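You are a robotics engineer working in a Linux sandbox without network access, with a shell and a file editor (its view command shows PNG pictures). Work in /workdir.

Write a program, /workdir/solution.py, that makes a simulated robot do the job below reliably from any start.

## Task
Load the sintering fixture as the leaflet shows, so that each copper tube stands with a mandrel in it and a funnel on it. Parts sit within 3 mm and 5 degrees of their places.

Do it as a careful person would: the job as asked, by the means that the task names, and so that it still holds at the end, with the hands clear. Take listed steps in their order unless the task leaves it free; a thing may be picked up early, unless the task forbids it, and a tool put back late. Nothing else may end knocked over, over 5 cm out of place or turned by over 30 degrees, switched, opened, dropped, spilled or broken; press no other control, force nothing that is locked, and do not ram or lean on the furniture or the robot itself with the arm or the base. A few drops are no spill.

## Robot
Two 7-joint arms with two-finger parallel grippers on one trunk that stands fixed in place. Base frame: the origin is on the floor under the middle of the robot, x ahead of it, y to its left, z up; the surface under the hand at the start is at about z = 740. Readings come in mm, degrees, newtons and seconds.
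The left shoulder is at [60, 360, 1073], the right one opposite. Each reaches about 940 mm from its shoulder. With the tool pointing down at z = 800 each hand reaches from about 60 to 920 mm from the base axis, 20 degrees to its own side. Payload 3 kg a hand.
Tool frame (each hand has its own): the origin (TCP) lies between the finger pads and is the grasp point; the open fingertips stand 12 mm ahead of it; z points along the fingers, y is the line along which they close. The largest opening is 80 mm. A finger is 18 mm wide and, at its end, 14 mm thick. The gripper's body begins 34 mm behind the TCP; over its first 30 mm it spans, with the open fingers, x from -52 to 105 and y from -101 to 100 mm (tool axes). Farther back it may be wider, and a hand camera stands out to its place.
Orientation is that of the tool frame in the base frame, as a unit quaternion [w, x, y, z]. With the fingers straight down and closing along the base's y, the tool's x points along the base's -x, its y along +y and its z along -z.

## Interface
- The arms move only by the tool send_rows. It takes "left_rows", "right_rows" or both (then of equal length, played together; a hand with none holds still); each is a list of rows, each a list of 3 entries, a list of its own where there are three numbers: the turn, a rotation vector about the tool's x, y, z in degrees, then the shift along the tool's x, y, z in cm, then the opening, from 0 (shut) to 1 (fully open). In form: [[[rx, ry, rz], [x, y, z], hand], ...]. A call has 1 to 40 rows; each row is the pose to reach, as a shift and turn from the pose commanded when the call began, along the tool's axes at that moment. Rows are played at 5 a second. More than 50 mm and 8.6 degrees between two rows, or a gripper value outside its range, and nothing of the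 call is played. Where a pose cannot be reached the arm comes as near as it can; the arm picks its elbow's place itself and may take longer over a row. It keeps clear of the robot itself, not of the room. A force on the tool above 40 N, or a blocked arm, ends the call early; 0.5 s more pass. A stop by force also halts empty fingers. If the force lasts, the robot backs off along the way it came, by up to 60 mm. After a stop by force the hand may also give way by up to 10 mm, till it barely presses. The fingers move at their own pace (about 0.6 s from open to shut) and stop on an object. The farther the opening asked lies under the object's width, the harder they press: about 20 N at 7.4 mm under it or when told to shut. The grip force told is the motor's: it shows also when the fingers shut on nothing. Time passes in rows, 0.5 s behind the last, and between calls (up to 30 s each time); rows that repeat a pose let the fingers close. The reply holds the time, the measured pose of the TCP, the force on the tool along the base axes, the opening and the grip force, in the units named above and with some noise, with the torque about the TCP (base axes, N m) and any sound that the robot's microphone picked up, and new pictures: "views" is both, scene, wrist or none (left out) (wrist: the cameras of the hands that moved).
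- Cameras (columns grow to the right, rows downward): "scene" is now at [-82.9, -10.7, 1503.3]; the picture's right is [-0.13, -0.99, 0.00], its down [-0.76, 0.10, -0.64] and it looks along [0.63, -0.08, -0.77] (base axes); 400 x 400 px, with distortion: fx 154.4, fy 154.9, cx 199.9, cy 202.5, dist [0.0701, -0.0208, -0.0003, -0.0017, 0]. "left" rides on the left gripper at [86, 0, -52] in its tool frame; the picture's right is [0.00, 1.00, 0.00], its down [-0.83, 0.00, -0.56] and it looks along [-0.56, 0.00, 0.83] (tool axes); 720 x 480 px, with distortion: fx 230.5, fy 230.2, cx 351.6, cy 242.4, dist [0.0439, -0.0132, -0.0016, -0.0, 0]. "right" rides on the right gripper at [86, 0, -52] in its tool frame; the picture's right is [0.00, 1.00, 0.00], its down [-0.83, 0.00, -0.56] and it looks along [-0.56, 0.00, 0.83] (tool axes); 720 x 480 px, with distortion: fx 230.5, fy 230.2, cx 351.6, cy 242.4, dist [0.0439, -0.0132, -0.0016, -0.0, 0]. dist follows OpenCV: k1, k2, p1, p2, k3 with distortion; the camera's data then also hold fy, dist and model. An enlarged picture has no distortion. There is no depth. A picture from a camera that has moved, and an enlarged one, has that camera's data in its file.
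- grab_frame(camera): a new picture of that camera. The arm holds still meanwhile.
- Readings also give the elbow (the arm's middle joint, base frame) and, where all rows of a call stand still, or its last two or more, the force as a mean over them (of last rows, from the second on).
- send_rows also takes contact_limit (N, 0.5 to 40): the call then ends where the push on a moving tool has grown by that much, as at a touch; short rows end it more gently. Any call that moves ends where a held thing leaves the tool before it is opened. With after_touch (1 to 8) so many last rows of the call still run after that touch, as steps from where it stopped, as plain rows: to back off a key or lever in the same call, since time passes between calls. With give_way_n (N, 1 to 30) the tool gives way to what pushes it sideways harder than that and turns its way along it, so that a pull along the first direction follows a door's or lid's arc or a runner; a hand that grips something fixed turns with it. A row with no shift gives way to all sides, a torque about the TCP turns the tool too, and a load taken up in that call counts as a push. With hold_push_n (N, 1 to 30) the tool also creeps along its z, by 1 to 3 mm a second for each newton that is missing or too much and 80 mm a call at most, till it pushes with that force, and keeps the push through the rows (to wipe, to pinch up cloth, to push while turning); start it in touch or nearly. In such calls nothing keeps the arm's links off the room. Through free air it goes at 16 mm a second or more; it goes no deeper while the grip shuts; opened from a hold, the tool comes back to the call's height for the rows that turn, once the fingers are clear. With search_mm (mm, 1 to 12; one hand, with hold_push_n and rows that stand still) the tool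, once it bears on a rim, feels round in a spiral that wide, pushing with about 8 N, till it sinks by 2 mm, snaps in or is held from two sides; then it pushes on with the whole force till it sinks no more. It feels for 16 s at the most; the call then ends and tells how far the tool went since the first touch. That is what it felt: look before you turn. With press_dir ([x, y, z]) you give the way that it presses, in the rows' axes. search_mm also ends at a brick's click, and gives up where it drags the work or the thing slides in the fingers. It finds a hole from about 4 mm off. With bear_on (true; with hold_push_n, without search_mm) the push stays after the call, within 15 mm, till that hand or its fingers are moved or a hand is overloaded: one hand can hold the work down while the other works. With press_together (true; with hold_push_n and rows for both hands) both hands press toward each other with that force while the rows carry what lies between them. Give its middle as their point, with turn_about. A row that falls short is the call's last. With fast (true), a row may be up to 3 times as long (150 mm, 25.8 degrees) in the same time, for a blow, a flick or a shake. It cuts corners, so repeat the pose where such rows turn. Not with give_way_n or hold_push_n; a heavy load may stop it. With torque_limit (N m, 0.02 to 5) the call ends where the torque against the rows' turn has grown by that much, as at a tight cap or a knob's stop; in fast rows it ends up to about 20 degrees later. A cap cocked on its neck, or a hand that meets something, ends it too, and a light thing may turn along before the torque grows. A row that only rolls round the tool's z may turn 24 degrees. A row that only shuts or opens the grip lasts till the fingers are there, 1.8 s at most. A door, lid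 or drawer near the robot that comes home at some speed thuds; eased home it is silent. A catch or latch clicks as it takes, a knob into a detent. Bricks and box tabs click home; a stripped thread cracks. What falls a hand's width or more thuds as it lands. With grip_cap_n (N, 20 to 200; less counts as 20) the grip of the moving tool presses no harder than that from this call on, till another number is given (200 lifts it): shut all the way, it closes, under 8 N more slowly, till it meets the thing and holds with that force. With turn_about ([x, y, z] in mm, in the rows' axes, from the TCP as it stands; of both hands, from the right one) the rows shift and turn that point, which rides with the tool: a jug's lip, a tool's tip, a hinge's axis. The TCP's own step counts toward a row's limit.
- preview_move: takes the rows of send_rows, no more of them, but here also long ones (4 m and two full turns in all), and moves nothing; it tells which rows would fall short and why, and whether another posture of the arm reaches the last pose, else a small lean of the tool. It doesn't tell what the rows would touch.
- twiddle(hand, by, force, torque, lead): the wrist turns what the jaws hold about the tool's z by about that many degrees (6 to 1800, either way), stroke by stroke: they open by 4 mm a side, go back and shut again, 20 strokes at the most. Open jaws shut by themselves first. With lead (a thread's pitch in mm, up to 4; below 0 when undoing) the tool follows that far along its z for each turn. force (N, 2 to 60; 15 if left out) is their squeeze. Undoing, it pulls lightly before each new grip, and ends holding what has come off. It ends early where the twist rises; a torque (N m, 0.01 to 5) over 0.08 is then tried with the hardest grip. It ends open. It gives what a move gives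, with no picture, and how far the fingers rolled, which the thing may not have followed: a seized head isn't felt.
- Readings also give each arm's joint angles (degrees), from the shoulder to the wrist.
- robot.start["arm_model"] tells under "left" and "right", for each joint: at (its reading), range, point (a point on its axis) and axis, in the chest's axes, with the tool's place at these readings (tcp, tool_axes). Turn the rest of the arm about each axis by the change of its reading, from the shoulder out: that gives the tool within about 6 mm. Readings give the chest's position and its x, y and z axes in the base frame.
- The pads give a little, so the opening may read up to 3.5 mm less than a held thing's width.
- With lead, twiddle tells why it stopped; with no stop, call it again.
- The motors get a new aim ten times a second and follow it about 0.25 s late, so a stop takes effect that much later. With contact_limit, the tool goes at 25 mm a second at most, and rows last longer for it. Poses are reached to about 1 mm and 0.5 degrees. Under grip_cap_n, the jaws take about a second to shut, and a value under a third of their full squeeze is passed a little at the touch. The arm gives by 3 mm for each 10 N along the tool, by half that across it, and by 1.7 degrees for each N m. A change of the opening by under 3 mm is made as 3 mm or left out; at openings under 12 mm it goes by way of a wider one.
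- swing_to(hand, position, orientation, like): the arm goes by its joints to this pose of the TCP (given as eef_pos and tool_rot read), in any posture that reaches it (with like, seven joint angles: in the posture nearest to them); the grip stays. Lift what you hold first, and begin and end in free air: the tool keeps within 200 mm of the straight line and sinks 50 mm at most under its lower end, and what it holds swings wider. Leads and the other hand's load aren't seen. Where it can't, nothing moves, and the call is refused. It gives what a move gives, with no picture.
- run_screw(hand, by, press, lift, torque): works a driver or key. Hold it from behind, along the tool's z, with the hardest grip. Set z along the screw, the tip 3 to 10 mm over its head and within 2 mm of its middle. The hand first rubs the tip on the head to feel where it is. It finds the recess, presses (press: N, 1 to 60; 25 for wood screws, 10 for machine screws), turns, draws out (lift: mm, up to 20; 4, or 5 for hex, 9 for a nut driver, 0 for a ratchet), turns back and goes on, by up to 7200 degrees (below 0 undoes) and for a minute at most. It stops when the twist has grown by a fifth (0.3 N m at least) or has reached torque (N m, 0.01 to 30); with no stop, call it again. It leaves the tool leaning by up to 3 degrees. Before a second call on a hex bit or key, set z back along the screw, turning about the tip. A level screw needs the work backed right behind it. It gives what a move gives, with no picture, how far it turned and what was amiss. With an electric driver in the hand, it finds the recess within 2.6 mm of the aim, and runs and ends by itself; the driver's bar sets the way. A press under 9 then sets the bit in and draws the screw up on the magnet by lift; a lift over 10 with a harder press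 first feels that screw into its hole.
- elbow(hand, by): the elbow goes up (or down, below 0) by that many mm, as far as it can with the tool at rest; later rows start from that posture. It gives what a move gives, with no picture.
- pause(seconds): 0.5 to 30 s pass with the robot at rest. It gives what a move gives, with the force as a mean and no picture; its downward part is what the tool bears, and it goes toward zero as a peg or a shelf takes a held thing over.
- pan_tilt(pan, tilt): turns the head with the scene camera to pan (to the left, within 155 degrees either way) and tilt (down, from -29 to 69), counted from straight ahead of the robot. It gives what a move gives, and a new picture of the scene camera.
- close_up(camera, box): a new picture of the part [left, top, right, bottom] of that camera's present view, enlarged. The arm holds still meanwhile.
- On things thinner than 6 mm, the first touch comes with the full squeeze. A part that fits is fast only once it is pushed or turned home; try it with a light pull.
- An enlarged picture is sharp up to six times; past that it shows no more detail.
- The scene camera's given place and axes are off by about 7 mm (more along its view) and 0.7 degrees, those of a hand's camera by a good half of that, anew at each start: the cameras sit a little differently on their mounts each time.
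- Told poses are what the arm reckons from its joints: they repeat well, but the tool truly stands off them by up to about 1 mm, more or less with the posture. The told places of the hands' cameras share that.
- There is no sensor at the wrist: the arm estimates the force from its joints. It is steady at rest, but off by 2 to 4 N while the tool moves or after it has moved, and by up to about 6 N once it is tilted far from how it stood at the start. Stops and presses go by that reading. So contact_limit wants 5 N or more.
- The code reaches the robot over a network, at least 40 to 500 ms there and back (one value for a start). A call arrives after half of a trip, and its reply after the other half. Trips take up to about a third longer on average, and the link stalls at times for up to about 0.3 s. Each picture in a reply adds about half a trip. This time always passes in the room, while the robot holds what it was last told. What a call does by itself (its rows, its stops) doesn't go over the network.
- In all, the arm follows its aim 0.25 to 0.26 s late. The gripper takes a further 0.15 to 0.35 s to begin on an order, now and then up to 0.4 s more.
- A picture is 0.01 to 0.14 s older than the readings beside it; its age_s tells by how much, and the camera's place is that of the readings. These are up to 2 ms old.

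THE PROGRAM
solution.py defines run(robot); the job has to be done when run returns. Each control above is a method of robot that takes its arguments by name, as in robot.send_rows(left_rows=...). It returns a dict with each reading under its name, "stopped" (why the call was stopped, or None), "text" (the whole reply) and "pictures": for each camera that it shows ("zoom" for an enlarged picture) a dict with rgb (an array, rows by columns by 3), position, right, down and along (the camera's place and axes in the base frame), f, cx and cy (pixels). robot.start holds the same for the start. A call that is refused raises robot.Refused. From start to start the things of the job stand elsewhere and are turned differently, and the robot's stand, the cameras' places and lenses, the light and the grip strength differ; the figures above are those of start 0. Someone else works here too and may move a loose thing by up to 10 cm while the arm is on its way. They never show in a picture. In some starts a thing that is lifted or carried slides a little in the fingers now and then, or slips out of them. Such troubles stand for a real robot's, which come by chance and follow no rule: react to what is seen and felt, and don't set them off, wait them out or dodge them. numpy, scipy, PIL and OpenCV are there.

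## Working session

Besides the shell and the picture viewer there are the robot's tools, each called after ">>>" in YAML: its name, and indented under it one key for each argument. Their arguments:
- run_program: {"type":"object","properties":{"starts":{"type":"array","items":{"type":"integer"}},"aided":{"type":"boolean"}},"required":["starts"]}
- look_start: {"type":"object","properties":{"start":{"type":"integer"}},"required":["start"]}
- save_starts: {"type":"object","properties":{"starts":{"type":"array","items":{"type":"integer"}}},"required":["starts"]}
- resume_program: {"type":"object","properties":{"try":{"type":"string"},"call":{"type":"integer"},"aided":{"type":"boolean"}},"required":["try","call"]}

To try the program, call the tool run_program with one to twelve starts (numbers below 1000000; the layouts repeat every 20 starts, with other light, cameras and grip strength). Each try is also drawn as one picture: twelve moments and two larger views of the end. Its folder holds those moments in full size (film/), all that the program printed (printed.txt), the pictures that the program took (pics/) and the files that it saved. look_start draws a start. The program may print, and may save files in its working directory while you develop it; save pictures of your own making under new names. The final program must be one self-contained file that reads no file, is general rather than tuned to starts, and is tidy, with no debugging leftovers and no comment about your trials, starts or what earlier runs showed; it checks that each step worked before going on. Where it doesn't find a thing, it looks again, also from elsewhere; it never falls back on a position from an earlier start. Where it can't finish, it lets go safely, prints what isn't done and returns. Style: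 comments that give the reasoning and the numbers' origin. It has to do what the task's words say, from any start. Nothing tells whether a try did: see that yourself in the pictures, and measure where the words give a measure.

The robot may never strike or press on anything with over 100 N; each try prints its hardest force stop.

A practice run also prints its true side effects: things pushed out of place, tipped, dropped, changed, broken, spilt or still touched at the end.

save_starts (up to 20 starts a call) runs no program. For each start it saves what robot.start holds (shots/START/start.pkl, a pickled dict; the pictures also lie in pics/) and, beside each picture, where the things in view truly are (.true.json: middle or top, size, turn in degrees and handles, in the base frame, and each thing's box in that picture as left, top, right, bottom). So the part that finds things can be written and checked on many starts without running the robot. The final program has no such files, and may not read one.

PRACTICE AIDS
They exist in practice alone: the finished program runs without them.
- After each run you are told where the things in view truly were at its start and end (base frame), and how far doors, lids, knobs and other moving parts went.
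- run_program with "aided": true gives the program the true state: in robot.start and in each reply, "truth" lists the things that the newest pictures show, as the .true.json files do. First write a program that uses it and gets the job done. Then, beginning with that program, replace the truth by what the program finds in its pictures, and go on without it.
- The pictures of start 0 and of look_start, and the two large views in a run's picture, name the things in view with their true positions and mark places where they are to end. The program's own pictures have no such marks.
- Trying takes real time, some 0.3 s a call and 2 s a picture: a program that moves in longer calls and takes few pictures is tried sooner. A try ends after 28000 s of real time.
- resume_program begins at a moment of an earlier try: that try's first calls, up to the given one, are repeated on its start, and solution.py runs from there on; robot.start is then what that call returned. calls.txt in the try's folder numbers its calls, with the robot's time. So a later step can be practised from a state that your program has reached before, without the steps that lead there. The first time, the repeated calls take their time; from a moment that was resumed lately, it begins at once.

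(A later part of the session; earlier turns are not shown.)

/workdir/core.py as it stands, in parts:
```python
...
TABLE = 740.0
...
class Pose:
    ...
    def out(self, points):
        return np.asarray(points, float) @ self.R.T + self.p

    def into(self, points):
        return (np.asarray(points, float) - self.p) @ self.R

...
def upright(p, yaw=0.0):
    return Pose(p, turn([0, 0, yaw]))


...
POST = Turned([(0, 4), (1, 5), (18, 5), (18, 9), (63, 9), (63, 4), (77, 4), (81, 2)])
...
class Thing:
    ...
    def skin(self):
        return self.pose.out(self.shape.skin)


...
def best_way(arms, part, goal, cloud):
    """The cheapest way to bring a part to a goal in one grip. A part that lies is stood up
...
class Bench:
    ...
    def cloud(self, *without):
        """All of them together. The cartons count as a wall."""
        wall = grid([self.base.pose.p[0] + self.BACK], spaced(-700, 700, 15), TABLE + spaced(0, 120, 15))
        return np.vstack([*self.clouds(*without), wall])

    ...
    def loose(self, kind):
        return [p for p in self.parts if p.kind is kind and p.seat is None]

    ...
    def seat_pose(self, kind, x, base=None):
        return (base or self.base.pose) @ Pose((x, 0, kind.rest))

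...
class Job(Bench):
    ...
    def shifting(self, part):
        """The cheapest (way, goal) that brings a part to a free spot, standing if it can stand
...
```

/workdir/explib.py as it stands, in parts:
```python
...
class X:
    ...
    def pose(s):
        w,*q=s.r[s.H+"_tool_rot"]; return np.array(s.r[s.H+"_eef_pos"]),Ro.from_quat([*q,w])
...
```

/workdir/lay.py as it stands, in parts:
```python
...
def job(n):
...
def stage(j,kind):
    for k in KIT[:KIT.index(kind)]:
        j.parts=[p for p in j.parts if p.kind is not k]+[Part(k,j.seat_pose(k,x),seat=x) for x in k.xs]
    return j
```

```bash
cd /workdir && cat src/b_vision.py src/c_survey.py
```

```text
# ------------------------------------------------------------------ pictures

# The hand camera in the tool frame, as the robot's description gives it; its axes are
# the picture's right, its down and the line of sight.
MOUNT = Pose((86, 0, -52), Rotation.from_matrix(
    [[0, -0.8268, -0.5625], [1, 0, 0], [0, -0.5625, 0.8268]]).as_matrix())


def finger_boxes(gap):
    """Both fingers as boxes (low corner, high corner) in the tool frame: the 18 x 14 mm
    ends, and the shanks, which step outward in two stages."""
    boxes = []
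    for inner, outer, wide, back, front in ((0, 14, 9, -11, 12), (3, 20, 10, -21, -11), (7, 27, 11, -36, -21)):
        boxes.append(((-wide, gap / 2 + inner, back), (wide, gap / 2 + outer, front)))
        boxes.append(((-wide, -gap / 2 - outer, back), (wide, -gap / 2 - inner, front)))
    return np.array(boxes, float)


def told_camera(picture):
    axes = np.column_stack([picture[k] for k in ("right", "down", "along")])
    return Pose(picture["position"], Rotation.from_matrix(axes).as_matrix())


def pixels(lens, local):
    """Pixels of points given in the camera's frame (OpenCV's lens model)."""
    depth = np.maximum(local[..., 2], 1e-3)
    x, y = local[..., 0] / depth, local[..., 1] / depth
    if "dist" in lens:
        k1, k2, p1, p2, _ = lens["dist"]
        r2 = np.minimum(x * x + y * y, 3.5)  # the polynomial folds back outside the picture
        gain = 1 + k1 * r2 + k2 * r2 * r2
        x, y = (x * gain + 2 * p1 * x * y + p2 * (r2 + 2 * x * x),
                y * gain + 2 * p2 * x * y + p1 * (r2 + 2 * y * y))
    return np.stack([lens["f"] * x + lens["cx"], lens.get("fy", lens["f"]) * y + lens["cy"]], -1)


def tones(rgb):
    """Brightness, blue against red and green against both, on a log scale, so that
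    light and colour cast only shift them. The +12 keeps the grain in the darks down."""
    r, g, b = np.moveaxis(np.log(np.asarray(rgb, np.float32) + 12), -1, 0)
    return np.stack([(r + g + b) / 3, b - r, g - (r + b) / 2], -1)


def slopes(image, blur):
    smooth = cv2.GaussianBlur(image, (0, 0), blur)
    return [cv2.Sobel(smooth, cv2.CV_32F, dx, 1 - dx, ksize=3) / 8 for dx in (1, 0)]


def edge_field(du, dv, floor):
    """Edge direction as (cos, sin) of twice its normal's angle, times a strength that
    saturates at 1 above `floor`. Clutter averages to nothing against an outline, and a
    faint true edge counts almost as much as a bold false one."""
    uu, vv, uv = (du * du).sum(-1), (dv * dv).sum(-1), (du * dv).sum(-1)
    return np.stack([uu - vv, 2 * uv], -1) / (uu + vv + floor ** 2)[..., None]


def sample(image, uv):
    """The image's values between its pixels."""
    uv = np.clip(uv, 0, np.array(image.shape[1::-1]) - 1.001)
    u, v = np.moveaxis(uv.astype(int), -1, 0)
    a, b = (uv % 1)[..., :1], (uv % 1)[..., 1:]
    return ((1 - b) * ((1 - a) * image[v, u] + a * image[v, u + 1])
            + b * ((1 - a) * image[v + 1, u] + a * image[v + 1, u + 1]))


class View:
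    """One picture of a hand's camera, with where the tool stood for it."""

    FAINT = 0.008  # slope of a tone, per pixel, at which an edge stands out from the grain

    def __init__(self, picture, arm):
        self.lens, self.arm, self.gap = picture, arm, arm.gap
        self.told = told_camera(picture) @ MOUNT.inverse()
        toned = tones(picture["rgb"])
        du, dv = slopes(toned, 1.0)
        self.tones, self.du, self.dv, self.field = (
            image.astype(np.float16) for image in (toned, du, dv, edge_field(du, dv, self.FAINT)))

    def as_from(self, told):
        """This view as if the tool had stood there."""
        view = copy.copy(self)
        view.told = told
        return view

    @property
    def tool(self):
        return self.told.moved(self.arm.bias)

    @property
    def camera(self):
        return self.tool @ self.arm.mount

    def project(self, points):
        return pixels(self.lens, self.camera.into(points))

    def scale(self, point):
        """Pixels per mm at a point."""
        return self.lens["f"] / max(self.camera.into(point)[2], 30.0)

    def sees(self, points):
        """Which points are in the picture and not behind the gripper."""
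        local = self.camera.into(points)
        uv = pixels(self.lens, local)
        rows, columns = self.tones.shape[:2]
        seen = ((local[:, 2] > 20) & (uv > 3).all(1) & (uv < [columns - 4, rows - 4]).all(1)
                & (local[:, 1] < 0.82 * local[:, 2]))  # the gripper's body fills the lower margin
        low = np.flatnonzero(seen & (local[:, 1] > 0.2 * local[:, 2]))  # the fingers' part of the picture
        for box in finger_boxes(self.gap + 1):
            seen[low] &= ~pierced(box, self.arm.mount.p, self.tool.into(points[low]))
        return seen

    def shows(self, colour, points, among):
        """How much of a colour class there is at each of the points that is in sight."""
        points = points[self.sees(points) & ~among.hides(self.camera.p, points)]
        return colour(sample(self.tones, self.project(points)) - self.arm.table_tone)

    def room(self, known=()):
        """A mask of the pixels that show the room, but for the gripper and the known clouds."""
        rows, columns = self.tones.shape[:2]
        mask = np.zeros((rows, columns), np.float32)
        mask[4:min(rows - 4, int(self.lens["cy"] + 0.82 * self.lens["f"])), 4:-4] = 1
        fingers = [self.tool.out(grid(*(box + [[-2], [2]]).T)) for box in finger_boxes(self.gap)]
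        for cloud in (*fingers, *known):
            ahead = cloud[self.camera.into(cloud)[:, 2] > 10]
            if len(ahead) > 2:
                cv2.fillConvexPoly(mask, cv2.convexHull(self.project(ahead).astype(np.int32)), 0)
        return mask

    def redraw(self, image, points):
        """The image's values at a sheet of points (rows by columns by 3); 0 outside it."""
        uv = np.clip(self.project(points), -9, 9999).astype(np.float32)
        return cv2.remap(image, uv, None, cv2.INTER_LINEAR)


# ------------------------------------------------------------------ fitting a shape

class Trace:
    """The part of a shape's outline that one view should show, among other things."""

    def __init__(self, view, shape, pose, among):
        points, tangents, weights = shape.outline(pose.into(view.camera.p))
        world = pose.out(points)
        keep = view.sees(world) & ~among.hides(view.camera.p, world)
        self.whole = weights.sum()
        self.view, self.points, self.weights = view, points[keep], weights[keep]
        self.uv = view.project(world[keep])
        along = unit(view.project(pose.out(self.points + 0.1 * tangents[keep])) - self.uv)
        self.normals = np.c_[along[:, 1], -along[:, 0]]
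        self.doubled = np.c_[self.normals[:, 0] ** 2 - self.normals[:, 1] ** 2, 2 * self.normals.prod(1)]

    def snap(self, window):
        """Finds the edge next to each point, at most `window` pixels off, to a fraction
        of a pixel. `agree` (0 to 1) tells how clear it is and how well it runs along."""
        offsets = np.arange(-window, window + 0.1, 0.5)
        line = self.uv[:, None] + offsets[:, None] * self.normals[:, None]
        nu, nv = self.normals.T[..., None, None]
        slope = np.linalg.norm(sample(self.view.du, line) * nu + sample(self.view.dv, line) * nv, axis=-1)
        left, middle, right = slope[:, :-2], slope[:, 1:-1], slope[:, 2:]
        peaks = (middle >= left) & (middle > right)
        merit = peaks * np.sqrt(middle) * np.exp(-(offsets[1:-1] / window) ** 2)
        best = np.arange(len(slope)), merit.argmax(1)
        a, b, c = left[best], middle[best], right[best]
        self.offsets = offsets[1:-1][best[1]] + np.clip(0.25 * (a - c) / np.minimum(a - 2 * b + c, -1e-9), -0.3, 0.3)
        self.found = self.uv + self.offsets[:, None] * self.normals
        self.agree = peaks[best] * np.clip((sample(self.view.field, self.found) * self.doubled).sum(1), 0, 1)
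        return self

    def misfit(self, pose):
        return ((self.view.project(pose.out(self.points)) - self.found) * self.normals).sum(1)


class Fit:
    """A fitted pose. `support` is the share of the visible outline that lies on edges."""

    def __init__(self, pose, traces, penalty=0.0):
        self.pose, self.traces = pose, traces
        weights = np.concatenate([t.weights for t in traces])
        hits = np.concatenate([t.agree * np.exp(-(t.offsets / 1.5) ** 2) for t in traces])
        self.seen = weights.sum() / max(sum(t.whole for t in traces), 1)
        self.support = float(hits @ weights / weights.sum()) if weights.sum() > 8 else 0.0
        self.merit = self.support - penalty


def search(views, shape, pose, about, spans, among, keep):
    """The best few nudges on a grid that reaches `spans` to either side."""
    traces = [Trace(view, shape, pose, among) for view in views]
    traces = [t for t in traces if len(t.points)]
    if not traces or not any(spans):
        return [np.zeros(6)]
    # A grid step moves the outline by about `step` pixels; the edges are blurred to match.
    main = max(traces, key=lambda t: t.view.scale(pose.p))
    rates = np.array([np.percentile(np.linalg.norm(
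        main.view.project(pose.nudged(e, about).out(main.points)) - main.uv, axis=1), 90) for e in np.eye(6)])
    step = 2.5
    while np.prod(2 * np.ceil(np.array(spans) * rates / step) + 1) > 15000:
        step *= 1.15
    counts = np.ceil(np.array(spans) * rates / step).astype(int)
    nudges = grid(*[np.linspace(-s, s, 2 * n + 1) for s, n in zip(spans, counts)])
    turns = turn(nudges[:, 3:])
    score = np.zeros(len(nudges))
    for t in traces:
        field = cv2.GaussianBlur(t.view.field.astype(np.float32), (0, 0), 0.5 * step)
        field[[0, -1]], field[:, [0, -1]] = 0, 0
        some = slice(None, None, len(t.points) // 150 + 1)
        frame = t.view.camera.inverse() @ about
        local = about.into(pose.out(t.points[some]))
        wanted = t.doubled[some] * t.weights[some, None] * some.step
        for batch in np.array_split(np.arange(len(nudges)), len(nudges) // 1000 + 1):
            moved = frame.out(local @ turns[batch].transpose(0, 2, 1) + nudges[batch, None, :3])
            uv = np.clip(np.rint(pixels(t.view.lens, moved)), 0, np.array(field.shape[1::-1]) - 1).astype(int)
            score[batch] += np.einsum("npk,pk->n", field[uv[..., 1], uv[..., 0]], wanted)
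    best = []
    while len(best) < keep and score.max() > -np.inf:
        best.append(nudges[score.argmax()])
        score[(abs(nudges - best[-1]) * rates < 2.5 * step).all(1)] = -np.inf
    return best


def fit(views, shape, pose, spans, spread, about=None, among=ALONE, keep=4):
    """Fits a shape near `pose`. Its six freedoms are shifts along and turns about the
    axes of `about`; `spans` is how far to search in each, and `spread` the standard
    deviation expected of each (0 holds it still)."""
    about = about or pose
    spread = np.array(spread, float)
    free = np.flatnonzero(spread)
    fits = []
    for nudge in search(views, shape, pose, about, spans, among, keep):
        nudge = nudge.copy()
        for window in (7, 5, 3, 3):
            now = pose.nudged(nudge, about)
            traces = [Trace(view, shape, now, among).snap(window) for view in views]
            errors = np.concatenate([t.misfit(now) for t in traces])
            rates = np.array([np.concatenate([t.misfit(pose.nudged(nudge + 0.05 * e, about)) for t in traces])
                              for e in np.eye(6)[free]]).T
            rates = (rates - errors[:, None]) / 0.05
            # Neighbouring edge points err alike, so each is trusted to 1.5 pixels only.
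            trust = np.concatenate([t.agree * t.weights for t in traces]) / 1.5 ** 2
            change = np.zeros(len(free))
            for _ in range(5):
                w = trust / (1 + ((errors + rates @ change) / (0.25 * window)) ** 2)
                change = -np.linalg.solve(rates.T * w @ rates + np.diag(spread[free] ** -2.0),
                                          rates.T @ (w * errors) + nudge[free] / spread[free] ** 2)
            nudge[free] += change
        now = pose.nudged(nudge, about)
        fits.append(Fit(now, [Trace(view, shape, now, among).snap(3) for view in views],
                        0.004 * np.sum((nudge[free] / spread[free]) ** 2)))
    return max(fits, key=lambda f: f.merit)


def fit_resting(views, shape, pose, along, across, swing, among=ALONE):
    """Fits a thing that rests on the table. A round part on its side may dip an end a little."""
    pointing = course(shape, pose)
    if pointing is None:
        return fit(views, shape, pose, (along, across, 0, 0, 0, 0), (along, across, 0.3, 0, 0, 0), among=among)
    spans = along, across, 0, 0, 0, swing
    if isinstance(shape, Turned):
        about = upright(middle(shape, pose), pointing)
        return fit(views, shape, pose, spans, (along, across, 0.5, 0, 90 / shape.height, swing), about, among)
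    return fit(views, shape, pose, spans, (along, across, 0.3, 0, 0, swing), among=among)


def fit_seated(views, shape, pose, among):
    """Fits a part that should stand in a hole, where it has a little play."""
    return fit(views, shape, pose, (0,) * 6, (0.7, 0.7, 0.7, 1, 1, 0), among=among)


def fit_held(own, side, shape, grip, swing, among):
    """A held part's pose in the tool, and the fit. The hand's own views were taken a little
    apart, so what lies behind the part can't pass for its ends in both. Even so they hardly
    tell a slide from a swing; the other hand's view from the side does. The part may have
    swung on the pads, or slid till the fingertips hold its very end (34 mm, for a post); that
    has to fit clearly better."""
    tool = own[-1].tool
    views = [view.as_from(own[-1].told) for view in own] + [side]
    about = upright(tool.p, bearing(tool.R[:, 1]) - 90)
    firm = fit(views, shape, tool @ grip, (0,) * 6, (0.7, 0.6, 0.7, 0.3, 0.6, 0.3), about, among)
    slid = fit(views, shape, tool @ grip, (2, 0, 34, 0, swing, 0), (1.5, 1, 14, 0.3, swing / 2, 0.3), about, among, 6)
    found = slid if slid.merit > firm.merit + 0.03 else firm
    log("  hand", "SLID" if found is slid else "", about.into(firm.pose.p) - about.into((tool @ grip).p), firm.support, about.into(slid.pose.p) - about.into((tool @ grip).p), slid.support, np.array([Fit(found.pose, [t]).support * 100 for t in found.traces]), tag=(own[-1], found), side=side)  #DEV
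    return tool.inverse() @ found.pose, found


def calibrate(arm, views, base):
    """Corrects the camera's mount (told to some 4 mm and 0.4 degrees) from views of the
    clamped base under several turns of the tool; returns the base's pose."""
    traces = []
    for view in views:
        found = fit([view], BASE, base, (14, 14, 0, 0, 0, 2.5), (9, 9, 4, 0.7, 0.7, 2))
        if found.support > 0.5:
            traces += found.traces
    if len(traces) < 4:
        return None
    spread = np.array([4, 4, 4, 0.5, 0.5, 0.5, 20, 20, 1, 5])

    def apply(x):
        arm.mount = MOUNT.nudged(x[:6], MOUNT)
        return upright([*(base.p[:2] + x[6:8]), TABLE + x[8]], base.yaw + x[9])

    def residuals(x):
        pose = apply(x)
        errors = np.concatenate([t.misfit(pose) * np.sqrt(t.agree) for t in traces])
        return np.r_[np.arcsinh(errors / 0.4) * 0.4, x / spread]

    x = least_squares(residuals, np.zeros(10)).x
    for _ in range(2):
        traces = [Trace(t.view, BASE, apply(x), ALONE).snap(3) for t in traces]
        x = least_squares(residuals, x).x
    return apply(x)


# ------------------------------------------------------------------ finding things on the table

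# Colour classes, from 0 to 1, of tones relative to the table's.

def ramp(value, low, high):
    return np.clip((value - low) / (high - low), 0, 1)


def black(tone):
    return ramp(tone[..., 0], -0.25, -0.6)


def steel(tone):
    return ramp(tone[..., 1], 0.02, 0.11) * ramp(tone[..., 1], 0.6, 0.4) * ramp(tone[..., 0], -0.8, -0.5)


def blue(tone):
    return ramp(tone[..., 1], 0.4, 0.7)


def copper(tone):
    return ramp(tone[..., 1], -0.25, -0.5)


def colourless(tone):
    return 1 - copper(tone) - blue(tone)


def table_tone(view):
    """The table fills most of the picture under the camera, so its tone is the median."""
    points = grid(np.arange(480, 760, 8.0), view.camera.p[1] * 0.5 + np.arange(-240, 240, 8.0), [TABLE])
    return np.median(sample(view.tones, view.project(points[view.sees(points)])), axis=0)


class Plan:
    """The table as seen from straight above, redrawn from wide views at a chosen height.
    What lies at that height falls on the same cells in all views; the rest smears."""

    CELL = 2.0

    def __init__(self, views, low=(230, -620), high=(1050, 570), known=()):
        """It spans from `low` to `high`, and leaves the known clouds out."""
        self.views, self.masks = views, [view.room(known) for view in views]
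        self.xs, self.ys = (np.arange(a, b, self.CELL) for a, b in zip(low, high))
        self.shape = len(self.xs), len(self.ys)

    def mean(self, z, feature):
        """A feature of the redrawn tones, averaged over the views; near ones count most."""
        points = grid(self.xs, self.ys, [z]).reshape(*self.shape, 3)
        total, weights = 0, 0.02
        for view, mask in zip(self.views, self.masks):
            layer = view.redraw(np.dstack([view.tones - view.arm.table_tone, mask]).astype(np.float32), points)
            seen = cv2.erode(layer[..., 3], np.ones((5, 5)))
            weight = (seen * (400 / np.linalg.norm(points - view.camera.p, axis=-1)) ** 3)[..., None]
            total, weights = total + feature(layer[..., :3]) * weight, weights + weight
        return (total / weights).astype(np.float32)

    def peaks(self, score, count, apart):
        """The highest cells, as (row, column), at least `apart` mm from each other."""
        score, cells = score.copy(), []
        for _ in range(count):
            cells.append(np.unravel_index(score.argmax(), score.shape))
            cv2.circle(score, (int(cells[-1][1]), int(cells[-1][0])), int(apart / self.CELL), -9, -1)
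        return cells

    def place(self, cell):
        return np.array([self.xs[cell[0]], self.ys[cell[1]], TABLE])

    def rectangles(self, size, colour, count):
        """Likely poses of a box's top face: edges all round it, and the right colour inside
        it but not beside it."""
        plain = colour(np.zeros(3))
        cosine, sine, tint = cv2.split(self.mean(
            TABLE + size[2], lambda image: np.dstack([edge_field(*slopes(image, 0.7), 0.02), colour(image) - plain])))
        a, b = size[0] / 2, size[1] / 2
        reach = int((np.hypot(a, b) + 14) / self.CELL)
        offsets = grid(*[np.arange(-reach, reach + 1) * self.CELL] * 2)
        best, yaws = np.full(self.shape, -9, np.float32), np.zeros(self.shape)

        def correlate(image, kernel):
            kernel = kernel.reshape(2 * reach + 1, -1).astype(np.float32)
            return cv2.filter2D(image, -1, kernel, borderType=cv2.BORDER_CONSTANT)

        for yaw in np.arange(0, 180, 180 / round(a / 2)):
            u, v = abs(offsets @ turn([0, 0, yaw])[:2, :2]).T
            sides = np.exp(-((v - b) / 2.5) ** 2) * (u < a)
            ends = np.exp(-((u - a) / 2.5) ** 2) * (v < b)
            edges = 0.6 * sides / sides.sum() - 0.4 * ends / ends.sum()
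            inside = (u < a - 2) & (v < b - 2)
            beside = (u < a + 12) & (v < b + 12) & ((u > a + 3) | (v > b + 3))
            score = (correlate(cosine, edges * np.cos(np.radians(2 * yaw)))
                     - correlate(sine, edges * np.sin(np.radians(2 * yaw)))
                     + 0.5 * correlate(tint, inside / inside.sum() - beside / beside.sum()))
            yaws[score > best] = yaw
            best = np.maximum(best, score)
        return [upright(self.place(cell), yaws[cell]) for cell in self.peaks(best, count, max(b, a / 4))]

    def blobs(self, heights, colour, count):
        """Places over which the colour shows at all of these heights."""
        score = np.mean([self.mean(TABLE + z, lambda image: colour(image)[..., None]) for z in heights], axis=0)
        score = cv2.GaussianBlur(score, (0, 0), 2.5)
        return [self.place(cell) for cell in self.peaks(score, count, 30) if score[cell] > 0.55]


def best_views(views, pose, count=4):
    """The views that show a place largest."""
    around = pose.out(grid([-30, 30], [-20, 20], [20]))
    return sorted(views, key=lambda v: (-v.sees(around).sum(), -v.scale(pose.p)))[:count]


def find_leaflet(views, base):
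    """The leaflet's print agrees between the views only when they are redrawn on its own
    plane, so leaning planes behind the base are tried in turn."""
    us, vs = np.arange(-480, 480, 5.0), np.arange(15, 285, 5.0)
    sheet = LEAFLET.points(grid(us, vs)).reshape(len(us), len(vs), 3)
    prints = []
    for view in views:
        fine, coarse = (cv2.GaussianBlur(view.tones[..., 0].astype(np.float32), (0, 0), blur) for blur in (1.5, 6))
        prints.append(np.tanh((fine - coarse) / 0.15) * view.room())
    guesses = []
    for yaw, behind in grid(np.arange(-122, -57, 4.0), np.arange(40, 330, 8.0)):
        plane = upright(base.p + [behind, 0, 0], yaw)
        layers = np.array([view.redraw(image, plane.out(sheet)) for view, image in zip(views, prints)])
        agreement = np.convolve((layers.sum(0) ** 2 - (layers ** 2).sum(0)).sum(1), np.ones(80), "same")
        guesses.append((agreement.max(), upright(plane.out([us[agreement.argmax()], 0, 0]), yaw)))
    return fit_resting(views, LEAFLET, max(guesses, key=lambda g: g[0])[1], 150, 12, 3)
```

```bash
cd /workdir && cat replay.py; grep -h "guide bar\|leaflet" runs/048_start63/log.txt runs/035_start43/log.txt runs/012_start3/log.txt | grep -v "loose?" | cut -c1-150
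```

```text
"""Replays a recording against the current code, as long as the calls agree in kind."""
import rv,sys,time,core,numpy as np
class End(Exception): pass
class Robot:
    Refused=KeyError
    def __init__(s,run,upto): s.run=run; s.start,s.calls,_=rv.rec(run); s.i=0; s.upto=upto
    def __getattr__(s,name):
        def call(**k):
            if s.i>=min(s.upto,len(s.calls)) or s.calls[s.i][0]!=name: raise End
            r=s.calls[s.i][2]; s.i+=1; core._N[0]=s.i
            return {**r,'pictures':{c:{**p,'n':s.i,'rgb':rv.pic(s.run,s.i)[:,:,::-1].copy()} for c,p in r['pictures'].items()}}
        return call
def job(run,upto=999):
    core._LOG.clear(); core._TAGS.clear(); j=core.Job(Robot(run,upto))
    try: j.work()
    except End: pass
    except core.GiveUp as e: print(e)
    return j
if __name__=='__main__':
    import resource
    for run in sys.argv[2:]:
        t=time.time(); job(run,int(sys.argv[1])); print(run,round(time.time()-t),'s',resource.getrusage(0).ru_maxrss//1024,'MB'); print('\n'.join(core._LOG))
 46    67 leaflet [821.1 74.3 740.0] -87.55 0.62
 46    67 found guide bar [758.1 0.1 745.6] 0.00 0.71
 46    67 shift guide bar 15.53 9.35 [445.9 -111.0 740.0] 0.00
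 84   151 pick guide bar right 10.35 [749.9 -31.9 753.2] 89.62 0.00 60
 46    69 leaflet [820.1 75.1 740.0] -87.06 0.62
 46    69 found guide bar [757.0 1.7 745.6] 0.00 0.71
 46    69 shift guide bar 12.91 7.60 [444.9 -109.7 740.0]
 93   174 pick guide bar right 8.60 [748.9 -30.2 753.2] 89.78 0.00 60
103   192 DROP guide bar [747.9 -30.9 807.7] [0.2 -0.6 9.5]
112   207 found guide bar [750.6 4.3 746.0] 0.00 0.80
112   207 pick guide bar right 5.28 [746.6 4.5 754.8] 86.32 12.00 52
 40    52 leaflet [822.9 74.2 740.0] -86.99 0.61
 40    52 found guide bar [758.4 1.2 745.5] 0.00 0.79
 40    52 shift guide bar 7.07 6.11 [370.0 -80.0 740.0]
 77   139 pick guide bar right 7.11 [750.3 -16.8 753.2] 89.74 0.00 60
271   498   last guide bar 0.81
```

```bash
cd /workdir && cat > t32.py <<'EOF'
import lay,core,time,sys,collections
from core import *
from multiprocessing import Pool
from scipy.spatial import cKDTree
def gap(j,p):
    c=j.cloud(p); c=c[c[:,2]<TABLE+52]; c=c[c[:,0]<j.base.pose.p[0]+234]
    return cKDTree(c[:,:2]).query(p.skin[:,:2])[0].min()
def one(n):
    rng=np.random.default_rng(n); out=[]
    j=lay.job(n); p=j.loose(BARS)[0]; g0=gap(j,p)
    while len(out)<N:
        j=lay.job(n); p=j.loose(BARS)[0]; b=j.base.pose.p
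        p.pose=upright(b+[rng.uniform(-220,170),rng.uniform(-330,330),0],rng.choice([rng.normal(90,8),rng.uniform(0,180)]))
        g=gap(j,p)
        if not LO<g<HI or p.skin[:,0].max()>b[0]+225 or p.skin[:,0].min()<b[0]-260: continue
        if j.leaflet.pose.into(p.skin)[:,1].max()>0 and abs(j.leaflet.pose.into(p.pose.p)[0])<260: continue
        grown=[j.seat_pose(POSTS,x).out(POST.skin) for x in POSTS.xs]
        d=best_way(j.arms,p,j.seat_pose(BARS,0),np.vstack([j.cloud(p),*grown])).cost
        s=j.shifting(p)[0].cost if d>3 else np.nan
        if d==np.inf and s==np.inf:
            j=lay.stage(j,BARS); d=best_way(j.arms,p,j.seat_pose(BARS,0),j.cloud(p)).cost; s=j.shifting(p)[0].cost
        out.append([n,*(p.pose.p-b)[:2],p.pose.yaw,g,d,s])
    return g0,out
if __name__=='__main__':
    LO,HI,N=map(int,sys.argv[1:4])
    with Pool(4) as P: R=P.map(one,range(20))
    np.set_printoptions(suppress=True,precision=1,linewidth=160)
    print(np.round([r[0] for r in R])); A=np.array([o for r in R for o in r[1]])
    bad=(A[:,5]==np.inf)&(A[:,6]==np.inf); print(len(A),'direct',(A[:,5]<np.inf).sum(),'only shift',((A[:,5]==np.inf)&~bad).sum(),'none',bad.sum()); print(A[bad][:30,:5])
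EOF
nproc; export OMP_NUM_THREADS=1 OPENBLAS_NUM_THREADS=1; time python t32.py 38 70 10
```

```text
2multiprocessing.pool.RemoteTraceback: 
"""
Traceback (most recent call last):
  File "/workdir/t32.py", line 16, in one
    if j.leaflet.pose.into(p.skin)[:,1].max()>0 and abs(j.leaflet.pose.into(p.pose.p)[0])<260: continue
       ^^^^^^^^^^^^^^^^^^^
AttributeError: 'NoneType' object has no attribute 'into'
"""

The above exception was the direct cause of the following exception:

Traceback (most recent call last):
  File "/workdir/t32.py", line 26, in <module>
    with Pool(4) as P: R=P.map(one,range(20))
                         ~~~~~^^^^^^^^^^^^^^^
AttributeError: 'NoneType' object has no attribute 'into'

real	0m34.346s
user	0m53.655s
sys	0m6.647s
```

```bash
cd /workdir && wc -l src/*.py && cat src/e_plan.py
```

```text
  309 src/a_geometry.py
  310 src/b_vision.py
  127 src/c_survey.py
  178 src/d_arm.py
  224 src/e_plan.py
  649 src/f_job.py
   66 src/z_dev.py
 1863 total

# ------------------------------------------------------------------ the kit and the room round it

class Kind:
    """One kind of part. It is gripped `hold` above its underside, where it is `width` wide.
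    Its seats lie at `xs` along the base; going down, its underside meets the fixture at
    the height `entry` and comes to rest at `rest`. Some kinds wait in a stand, in holes
    44 mm apart whose floor is `floor` above the table."""

    def __init__(self, name, shape, colour, width, hold, xs, entry, rest, stand=None, floor=0):
        self.name, self.shape, self.colour, self.width, self.hold = name, shape, colour, width, hold
        self.xs, self.entry, self.rest, self.stand = xs, entry, rest, stand
        self.holes = [Pose((44 * (k - (len(xs) - 1) / 2), 0, floor)) for k in range(len(xs))]
        self.opening = width + 14  # 7 mm of play for each finger
        self.rise = max(shape.height + 20, 75)  # the lift that takes it over its like

    def evidence(self, views, found, among):
        """How surely a fit shows a part of this kind: its support, less if the colour is wrong."""
        core = found.pose.out(self.shape.skin * [0.5, 0.5, 0.8] + 0.1 * self.shape.height * UP)
        tint = np.concatenate([view.shows(self.colour, core, among) for view in views])
        return found.support * min(1, 0.3 + tint.sum() / max(len(tint), 1))

    def stands_at(self, views, pose, among):
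        return self.evidence(views, fit_seated(views, self.shape, pose, among), among)

    def guesses(self, plan, fallen):
        """Poses that a loose part of this kind might have; on its side or head only if it has fallen."""
        shape = self.shape
        if shape is BAR:
            return plan.rectangles(BAR.size, black, 4)
        if shape is FUNNEL:
            poses = [upright(p) for p in plan.blobs((12, 24, 36, 48), blue, 6)]
            if fallen:
                poses += [shape.end_for_end(pose) for pose in poses]
                places = plan.blobs((8, 16, 24), blue, 6)
                poses += [shape.lying(p, pointing) for p in places for pointing in range(0, 360, 45)]
            return poses
        if not fallen:
            return []
        # From above, a rod's thickest stretch is a narrow rectangle.
        places = plan.rectangles((np.ptp(shape.thickest), 2 * shape.radius, shape.radius), self.colour, 6)
        return [shape.lying(pose.p, pose.yaw + flip) for pose in places for flip in (0, 180)]


# In the leaflet's order. Each part is held as high as the pads allow, so that the fingers
# stay above its neighbours; the bar so low that the fingertips just miss the table.
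KIT = POSTS, BARS, TUBES, MANDRELS, FUNNELS = (
    Kind("post", POST, colourless, 18, 57, POST_X, 28, 10, SHORT_STAND, 12),
    Kind("guide bar", BAR, black, 36, 13.5, (0.0,), 91, 73),
    Kind("tube", TUBE, copper, 12, 97, TUBE_X, 85, 8, LONG_STAND, 6),
    Kind("mandrel", MANDREL, colourless, 7, 120, TUBE_X, 118, 16.5, LONG_STAND, 6),
    Kind("funnel", FUNNEL, blue, 34, 46, TUBE_X, 151.5, 85))

# The hand above its fingers, as boxes in the tool frame, measured with the other hand's
# camera: the body in three steps, the box on one side, the camera on the other, the
# camera's stalk, and the wrist.
BODY = np.array([((-23, -94, -44), (23, 94, -34)), ((-23, -102, -60), (23, 102, -44)),
                 ((-33, -105, -150), (33, 105, -60)), ((-53, -20, -90), (-22, 20, -44)),
                 ((70, -20, -86), (108, 20, -44)), ((30, -12, -105), (80, 12, -56)),
                 ((-65, -65, -270), (65, 65, -110))], float)


class Hand:
    """A hand as a shape that stands in another camera's sight."""

    def __init__(self, gap):
        self.boxes = np.vstack([finger_boxes(gap + 1), BODY])

    def hides(self, eye, points):
        if length(eye - MOUNT.p) < 50:  # its own camera's views allow for it by themselves
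            return np.zeros(len(points), bool)
        return np.any([pierced(box, eye, points) for box in self.boxes], axis=0)


class Thing:
    """Something in the room; its pose is None while it isn't known."""

    def __init__(self, shape, pose=None):
        self.shape, self.pose = shape, pose

    @property
    def skin(self):
        return self.pose.out(self.shape.skin)


class Part(Thing):
    def __init__(self, kind, pose, hole=None, seat=None):
        super().__init__(kind.shape, pose)
        self.kind = kind
        self.hole = hole  # its pose in its stand, while it waits there
        self.seat = seat  # its place along the base, once it sits there
        self.grip = None  # its pose in the tool's frame, while it is held


def distance(boxes, points):
    """The least distance of the points from the boxes."""
    if not len(points):
        return np.inf
    outside = np.maximum(np.maximum(boxes[:, :1] - points, points - boxes[:, 1:]), 0)
    return float(np.sqrt((outside ** 2).sum(-1).min()))


def near(cloud, p, radius):
    return cloud[np.hypot(*(cloud[:, :2] - p[:2]).T) < radius]


def clearance(stance, gap, cloud):
    """How far the hand is from the cloud and the table. The fingertips may come right down
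    to the table, whose height is known well; a touch stops them there."""
    fingers = finger_boxes(gap)
    down = -stance.R[2]
    tips, body = (stance.p[2] - TABLE - (boxes * down).max(1).sum(1).max() for boxes in (fingers, BODY))
    return min(distance(np.vstack([fingers, BODY]), stance.into(cloud)), body, np.inf if tips > -2 else 0)


def effort(arm, stance, gap, cloud, rise):
    """The cost of working in a stance, and `rise` above it; infinite if it is out of
    reach or too tight. What has failed once is next tried from another side."""
    strain = max(arm.strain(stance), arm.strain(stance.moved(rise * UP)))
    if strain > 0.9:
        return np.inf
    room = clearance(stance, gap, cloud)
    if room < 1.5:
        return np.inf
    askance = abs(stance.heading - bearing(stance.p - arm.shoulder))
    failures = sum(length(s.p - stance.p) < 25 and abs(s.heading - stance.heading) < 25 for s in arm.failed)
    tight = 3 * max(1 - room / 16, 0) ** 2 + 2 * max(4 - room, 0)
    return 3 * max(strain + 0.3, 0) ** 2 + tight + abs(stance.pitch) / 24 + askance / 300 + failures


def squared(grip):
    """A part's pose in the tool once the pads have centred it and squared it up."""
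    axis = unit(grip.R[:, 2] * [1, 0, 1])
    return Pose(grip.p * [1, 0, 1], np.column_stack([np.cross([0, 1, 0], axis), [0, 1, 0], axis]))


class Way:
    """A way to pick a part up, and what it costs."""

    def __init__(self, cost=np.inf, arm=None, part=None, stance=None, width=0.0, opening=0.0):
        self.cost, self.arm, self.part, self.stance = cost, arm, part, stance
        self.width, self.opening = width, opening

    def __lt__(self, other):
        return self.cost < other.cost


def headings(shape, pose):
    """The headings at which the fingers close across a part."""
    pointing = course(shape, pose)
    return np.arange(0, 360, 15) if pointing is None else pointing + np.array([0, 180])


def holds(part):
    """Points of a part at which it may be gripped, as (cost, point, width, opening).

    The bar is taken between two tube holes, where it is solid from side to side; beside a
    tall neighbour also with wide fingers from aside, as closing slides it over. A fallen rod
    may be taken anywhere on its thickest stretch, and a fallen funnel by its neck, so far
    from the rim that the fingers miss that."""
    kind, shape = part.kind, part.shape
    if kind is BARS:
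        return [(abs(abs(along) - 24) / 8 + abs(aside) / 12, [along, aside, kind.hold], kind.width,
                 max(kind.opening, kind.width + 2 * abs(aside) + 8))
                for along, aside in grid([-24, 24, -17, 17, -31, 31], [0, -4, 4, -8, 8, -13, 13, -18, 18])]
    if part.pose.tilt < 20:
        heights = [kind.hold]
    elif kind is FUNNELS:
        heights = [kind.hold, 21] if lies(part.pose) else [15]
    else:
        heights = spaced(kind.hold, shape.thickest[0] + 10, 25)
    return [((kind.hold - z) / 40, z * UP, 2 * shape.radius_at(z), kind.opening) for z in heights]


def grips(arm, part, pitch):
    """Ways to grip the part at this pitch. Leaning dips a corner of the 18 mm wide fingertip,
    and leaves little of the pads on the thin bar, so for that it costs extra."""
    extra = abs(pitch) / 5 * (part.kind is BARS)
    lowest = TABLE + 1.2 + 12 * np.cos(np.radians(pitch)) + 9 * abs(np.sin(np.radians(pitch)))
    for (cost, hold, *jaws), heading in itertools.product(holds(part), headings(part.shape, part.pose)):
        point = part.pose.out(hold)
        point[2] = max(point[2], lowest)
        yield Way(cost + extra, arm, part, Stance(point, arm.unwrapped(heading, point), pitch), *jaws)


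def placing_stance(part, grip, goal, heading):
    """The stance near that heading which brings the part, held so, to the goal. Near the
    table the hand can't lean far. A funnel on its head falls over from a lean of 35 degrees,
    so it may be let go up to 50 degrees short of lying."""
    held, wanted = (bearing(-axis[[2, 0]]) for axis in (grip.R[:, 2], goal.R[:, 2] @ Stance(goal.p, heading).R))
    stance = Stance(goal.p, heading, wrap(held - wanted))
    if part.kind is BARS:
        stance = Stance(goal.p, heading + wrap(goal.yaw - (stance @ grip).yaw, 180), stance.pitch)
    lean = np.clip(stance.pitch, -39, 24)
    if lies(goal) and 0 < abs(stance.pitch - lean) < 50:
        stance, top = Stance(goal.p, heading, lean), part.shape.height * UP
        load = stance @ grip
        return stance.moved([*(goal.out(top) - load.out(top))[:2], TABLE - load.out(part.shape.skin)[:, 2].min()])
    return stance.moved(-stance.R @ grip.p)


def best_placing(arm, part, grip, goal, cloud, heading):
    """The cheapest way to set the part down, coming from that heading: (cost, stance).
    Leaning far from the camera's side would put the fingers before the camera's view of it."""
    stances = [placing_stance(part, grip, goal, arm.unwrapped(h, goal.p)) for h in headings(part.shape, goal)]
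    cloud = near(cloud, goal.p, 300)
    return min(((effort(arm, s, part.kind.opening, cloud, part.kind.rise) + abs(s.heading - heading) / 400
                 if -40 < s.pitch < 70 else np.inf, s) for s in stances), key=lambda option: option[0])


def best_way(arms, part, goal, cloud):
    """The cheapest way to bring a part to a goal in one grip. A part that lies is stood up
    by leaning the hand one way to take it and the other way to set it down."""
    best, around = Way(), near(cloud, part.pose.p, 330)
    for pitch, arm in itertools.product((0, 12, -12, 24, -24, 36, -36, 48, -48), arms):
        ways = [way for way in grips(arm, part, pitch) if way.cost + abs(pitch) / 24 < best.cost]
        for way in ways:
            way.cost += effort(arm, way.stance, way.opening, around, part.kind.rise)
        for way in sorted(ways)[:1 if course(part.shape, part.pose) is None else 3]:
            if way < best:
                grip = squared(way.stance.inverse() @ part.pose)
                way.cost += best_placing(arm, part, grip, goal, cloud, way.stance.heading)[0]
                best = min(best, way)
    return best
```

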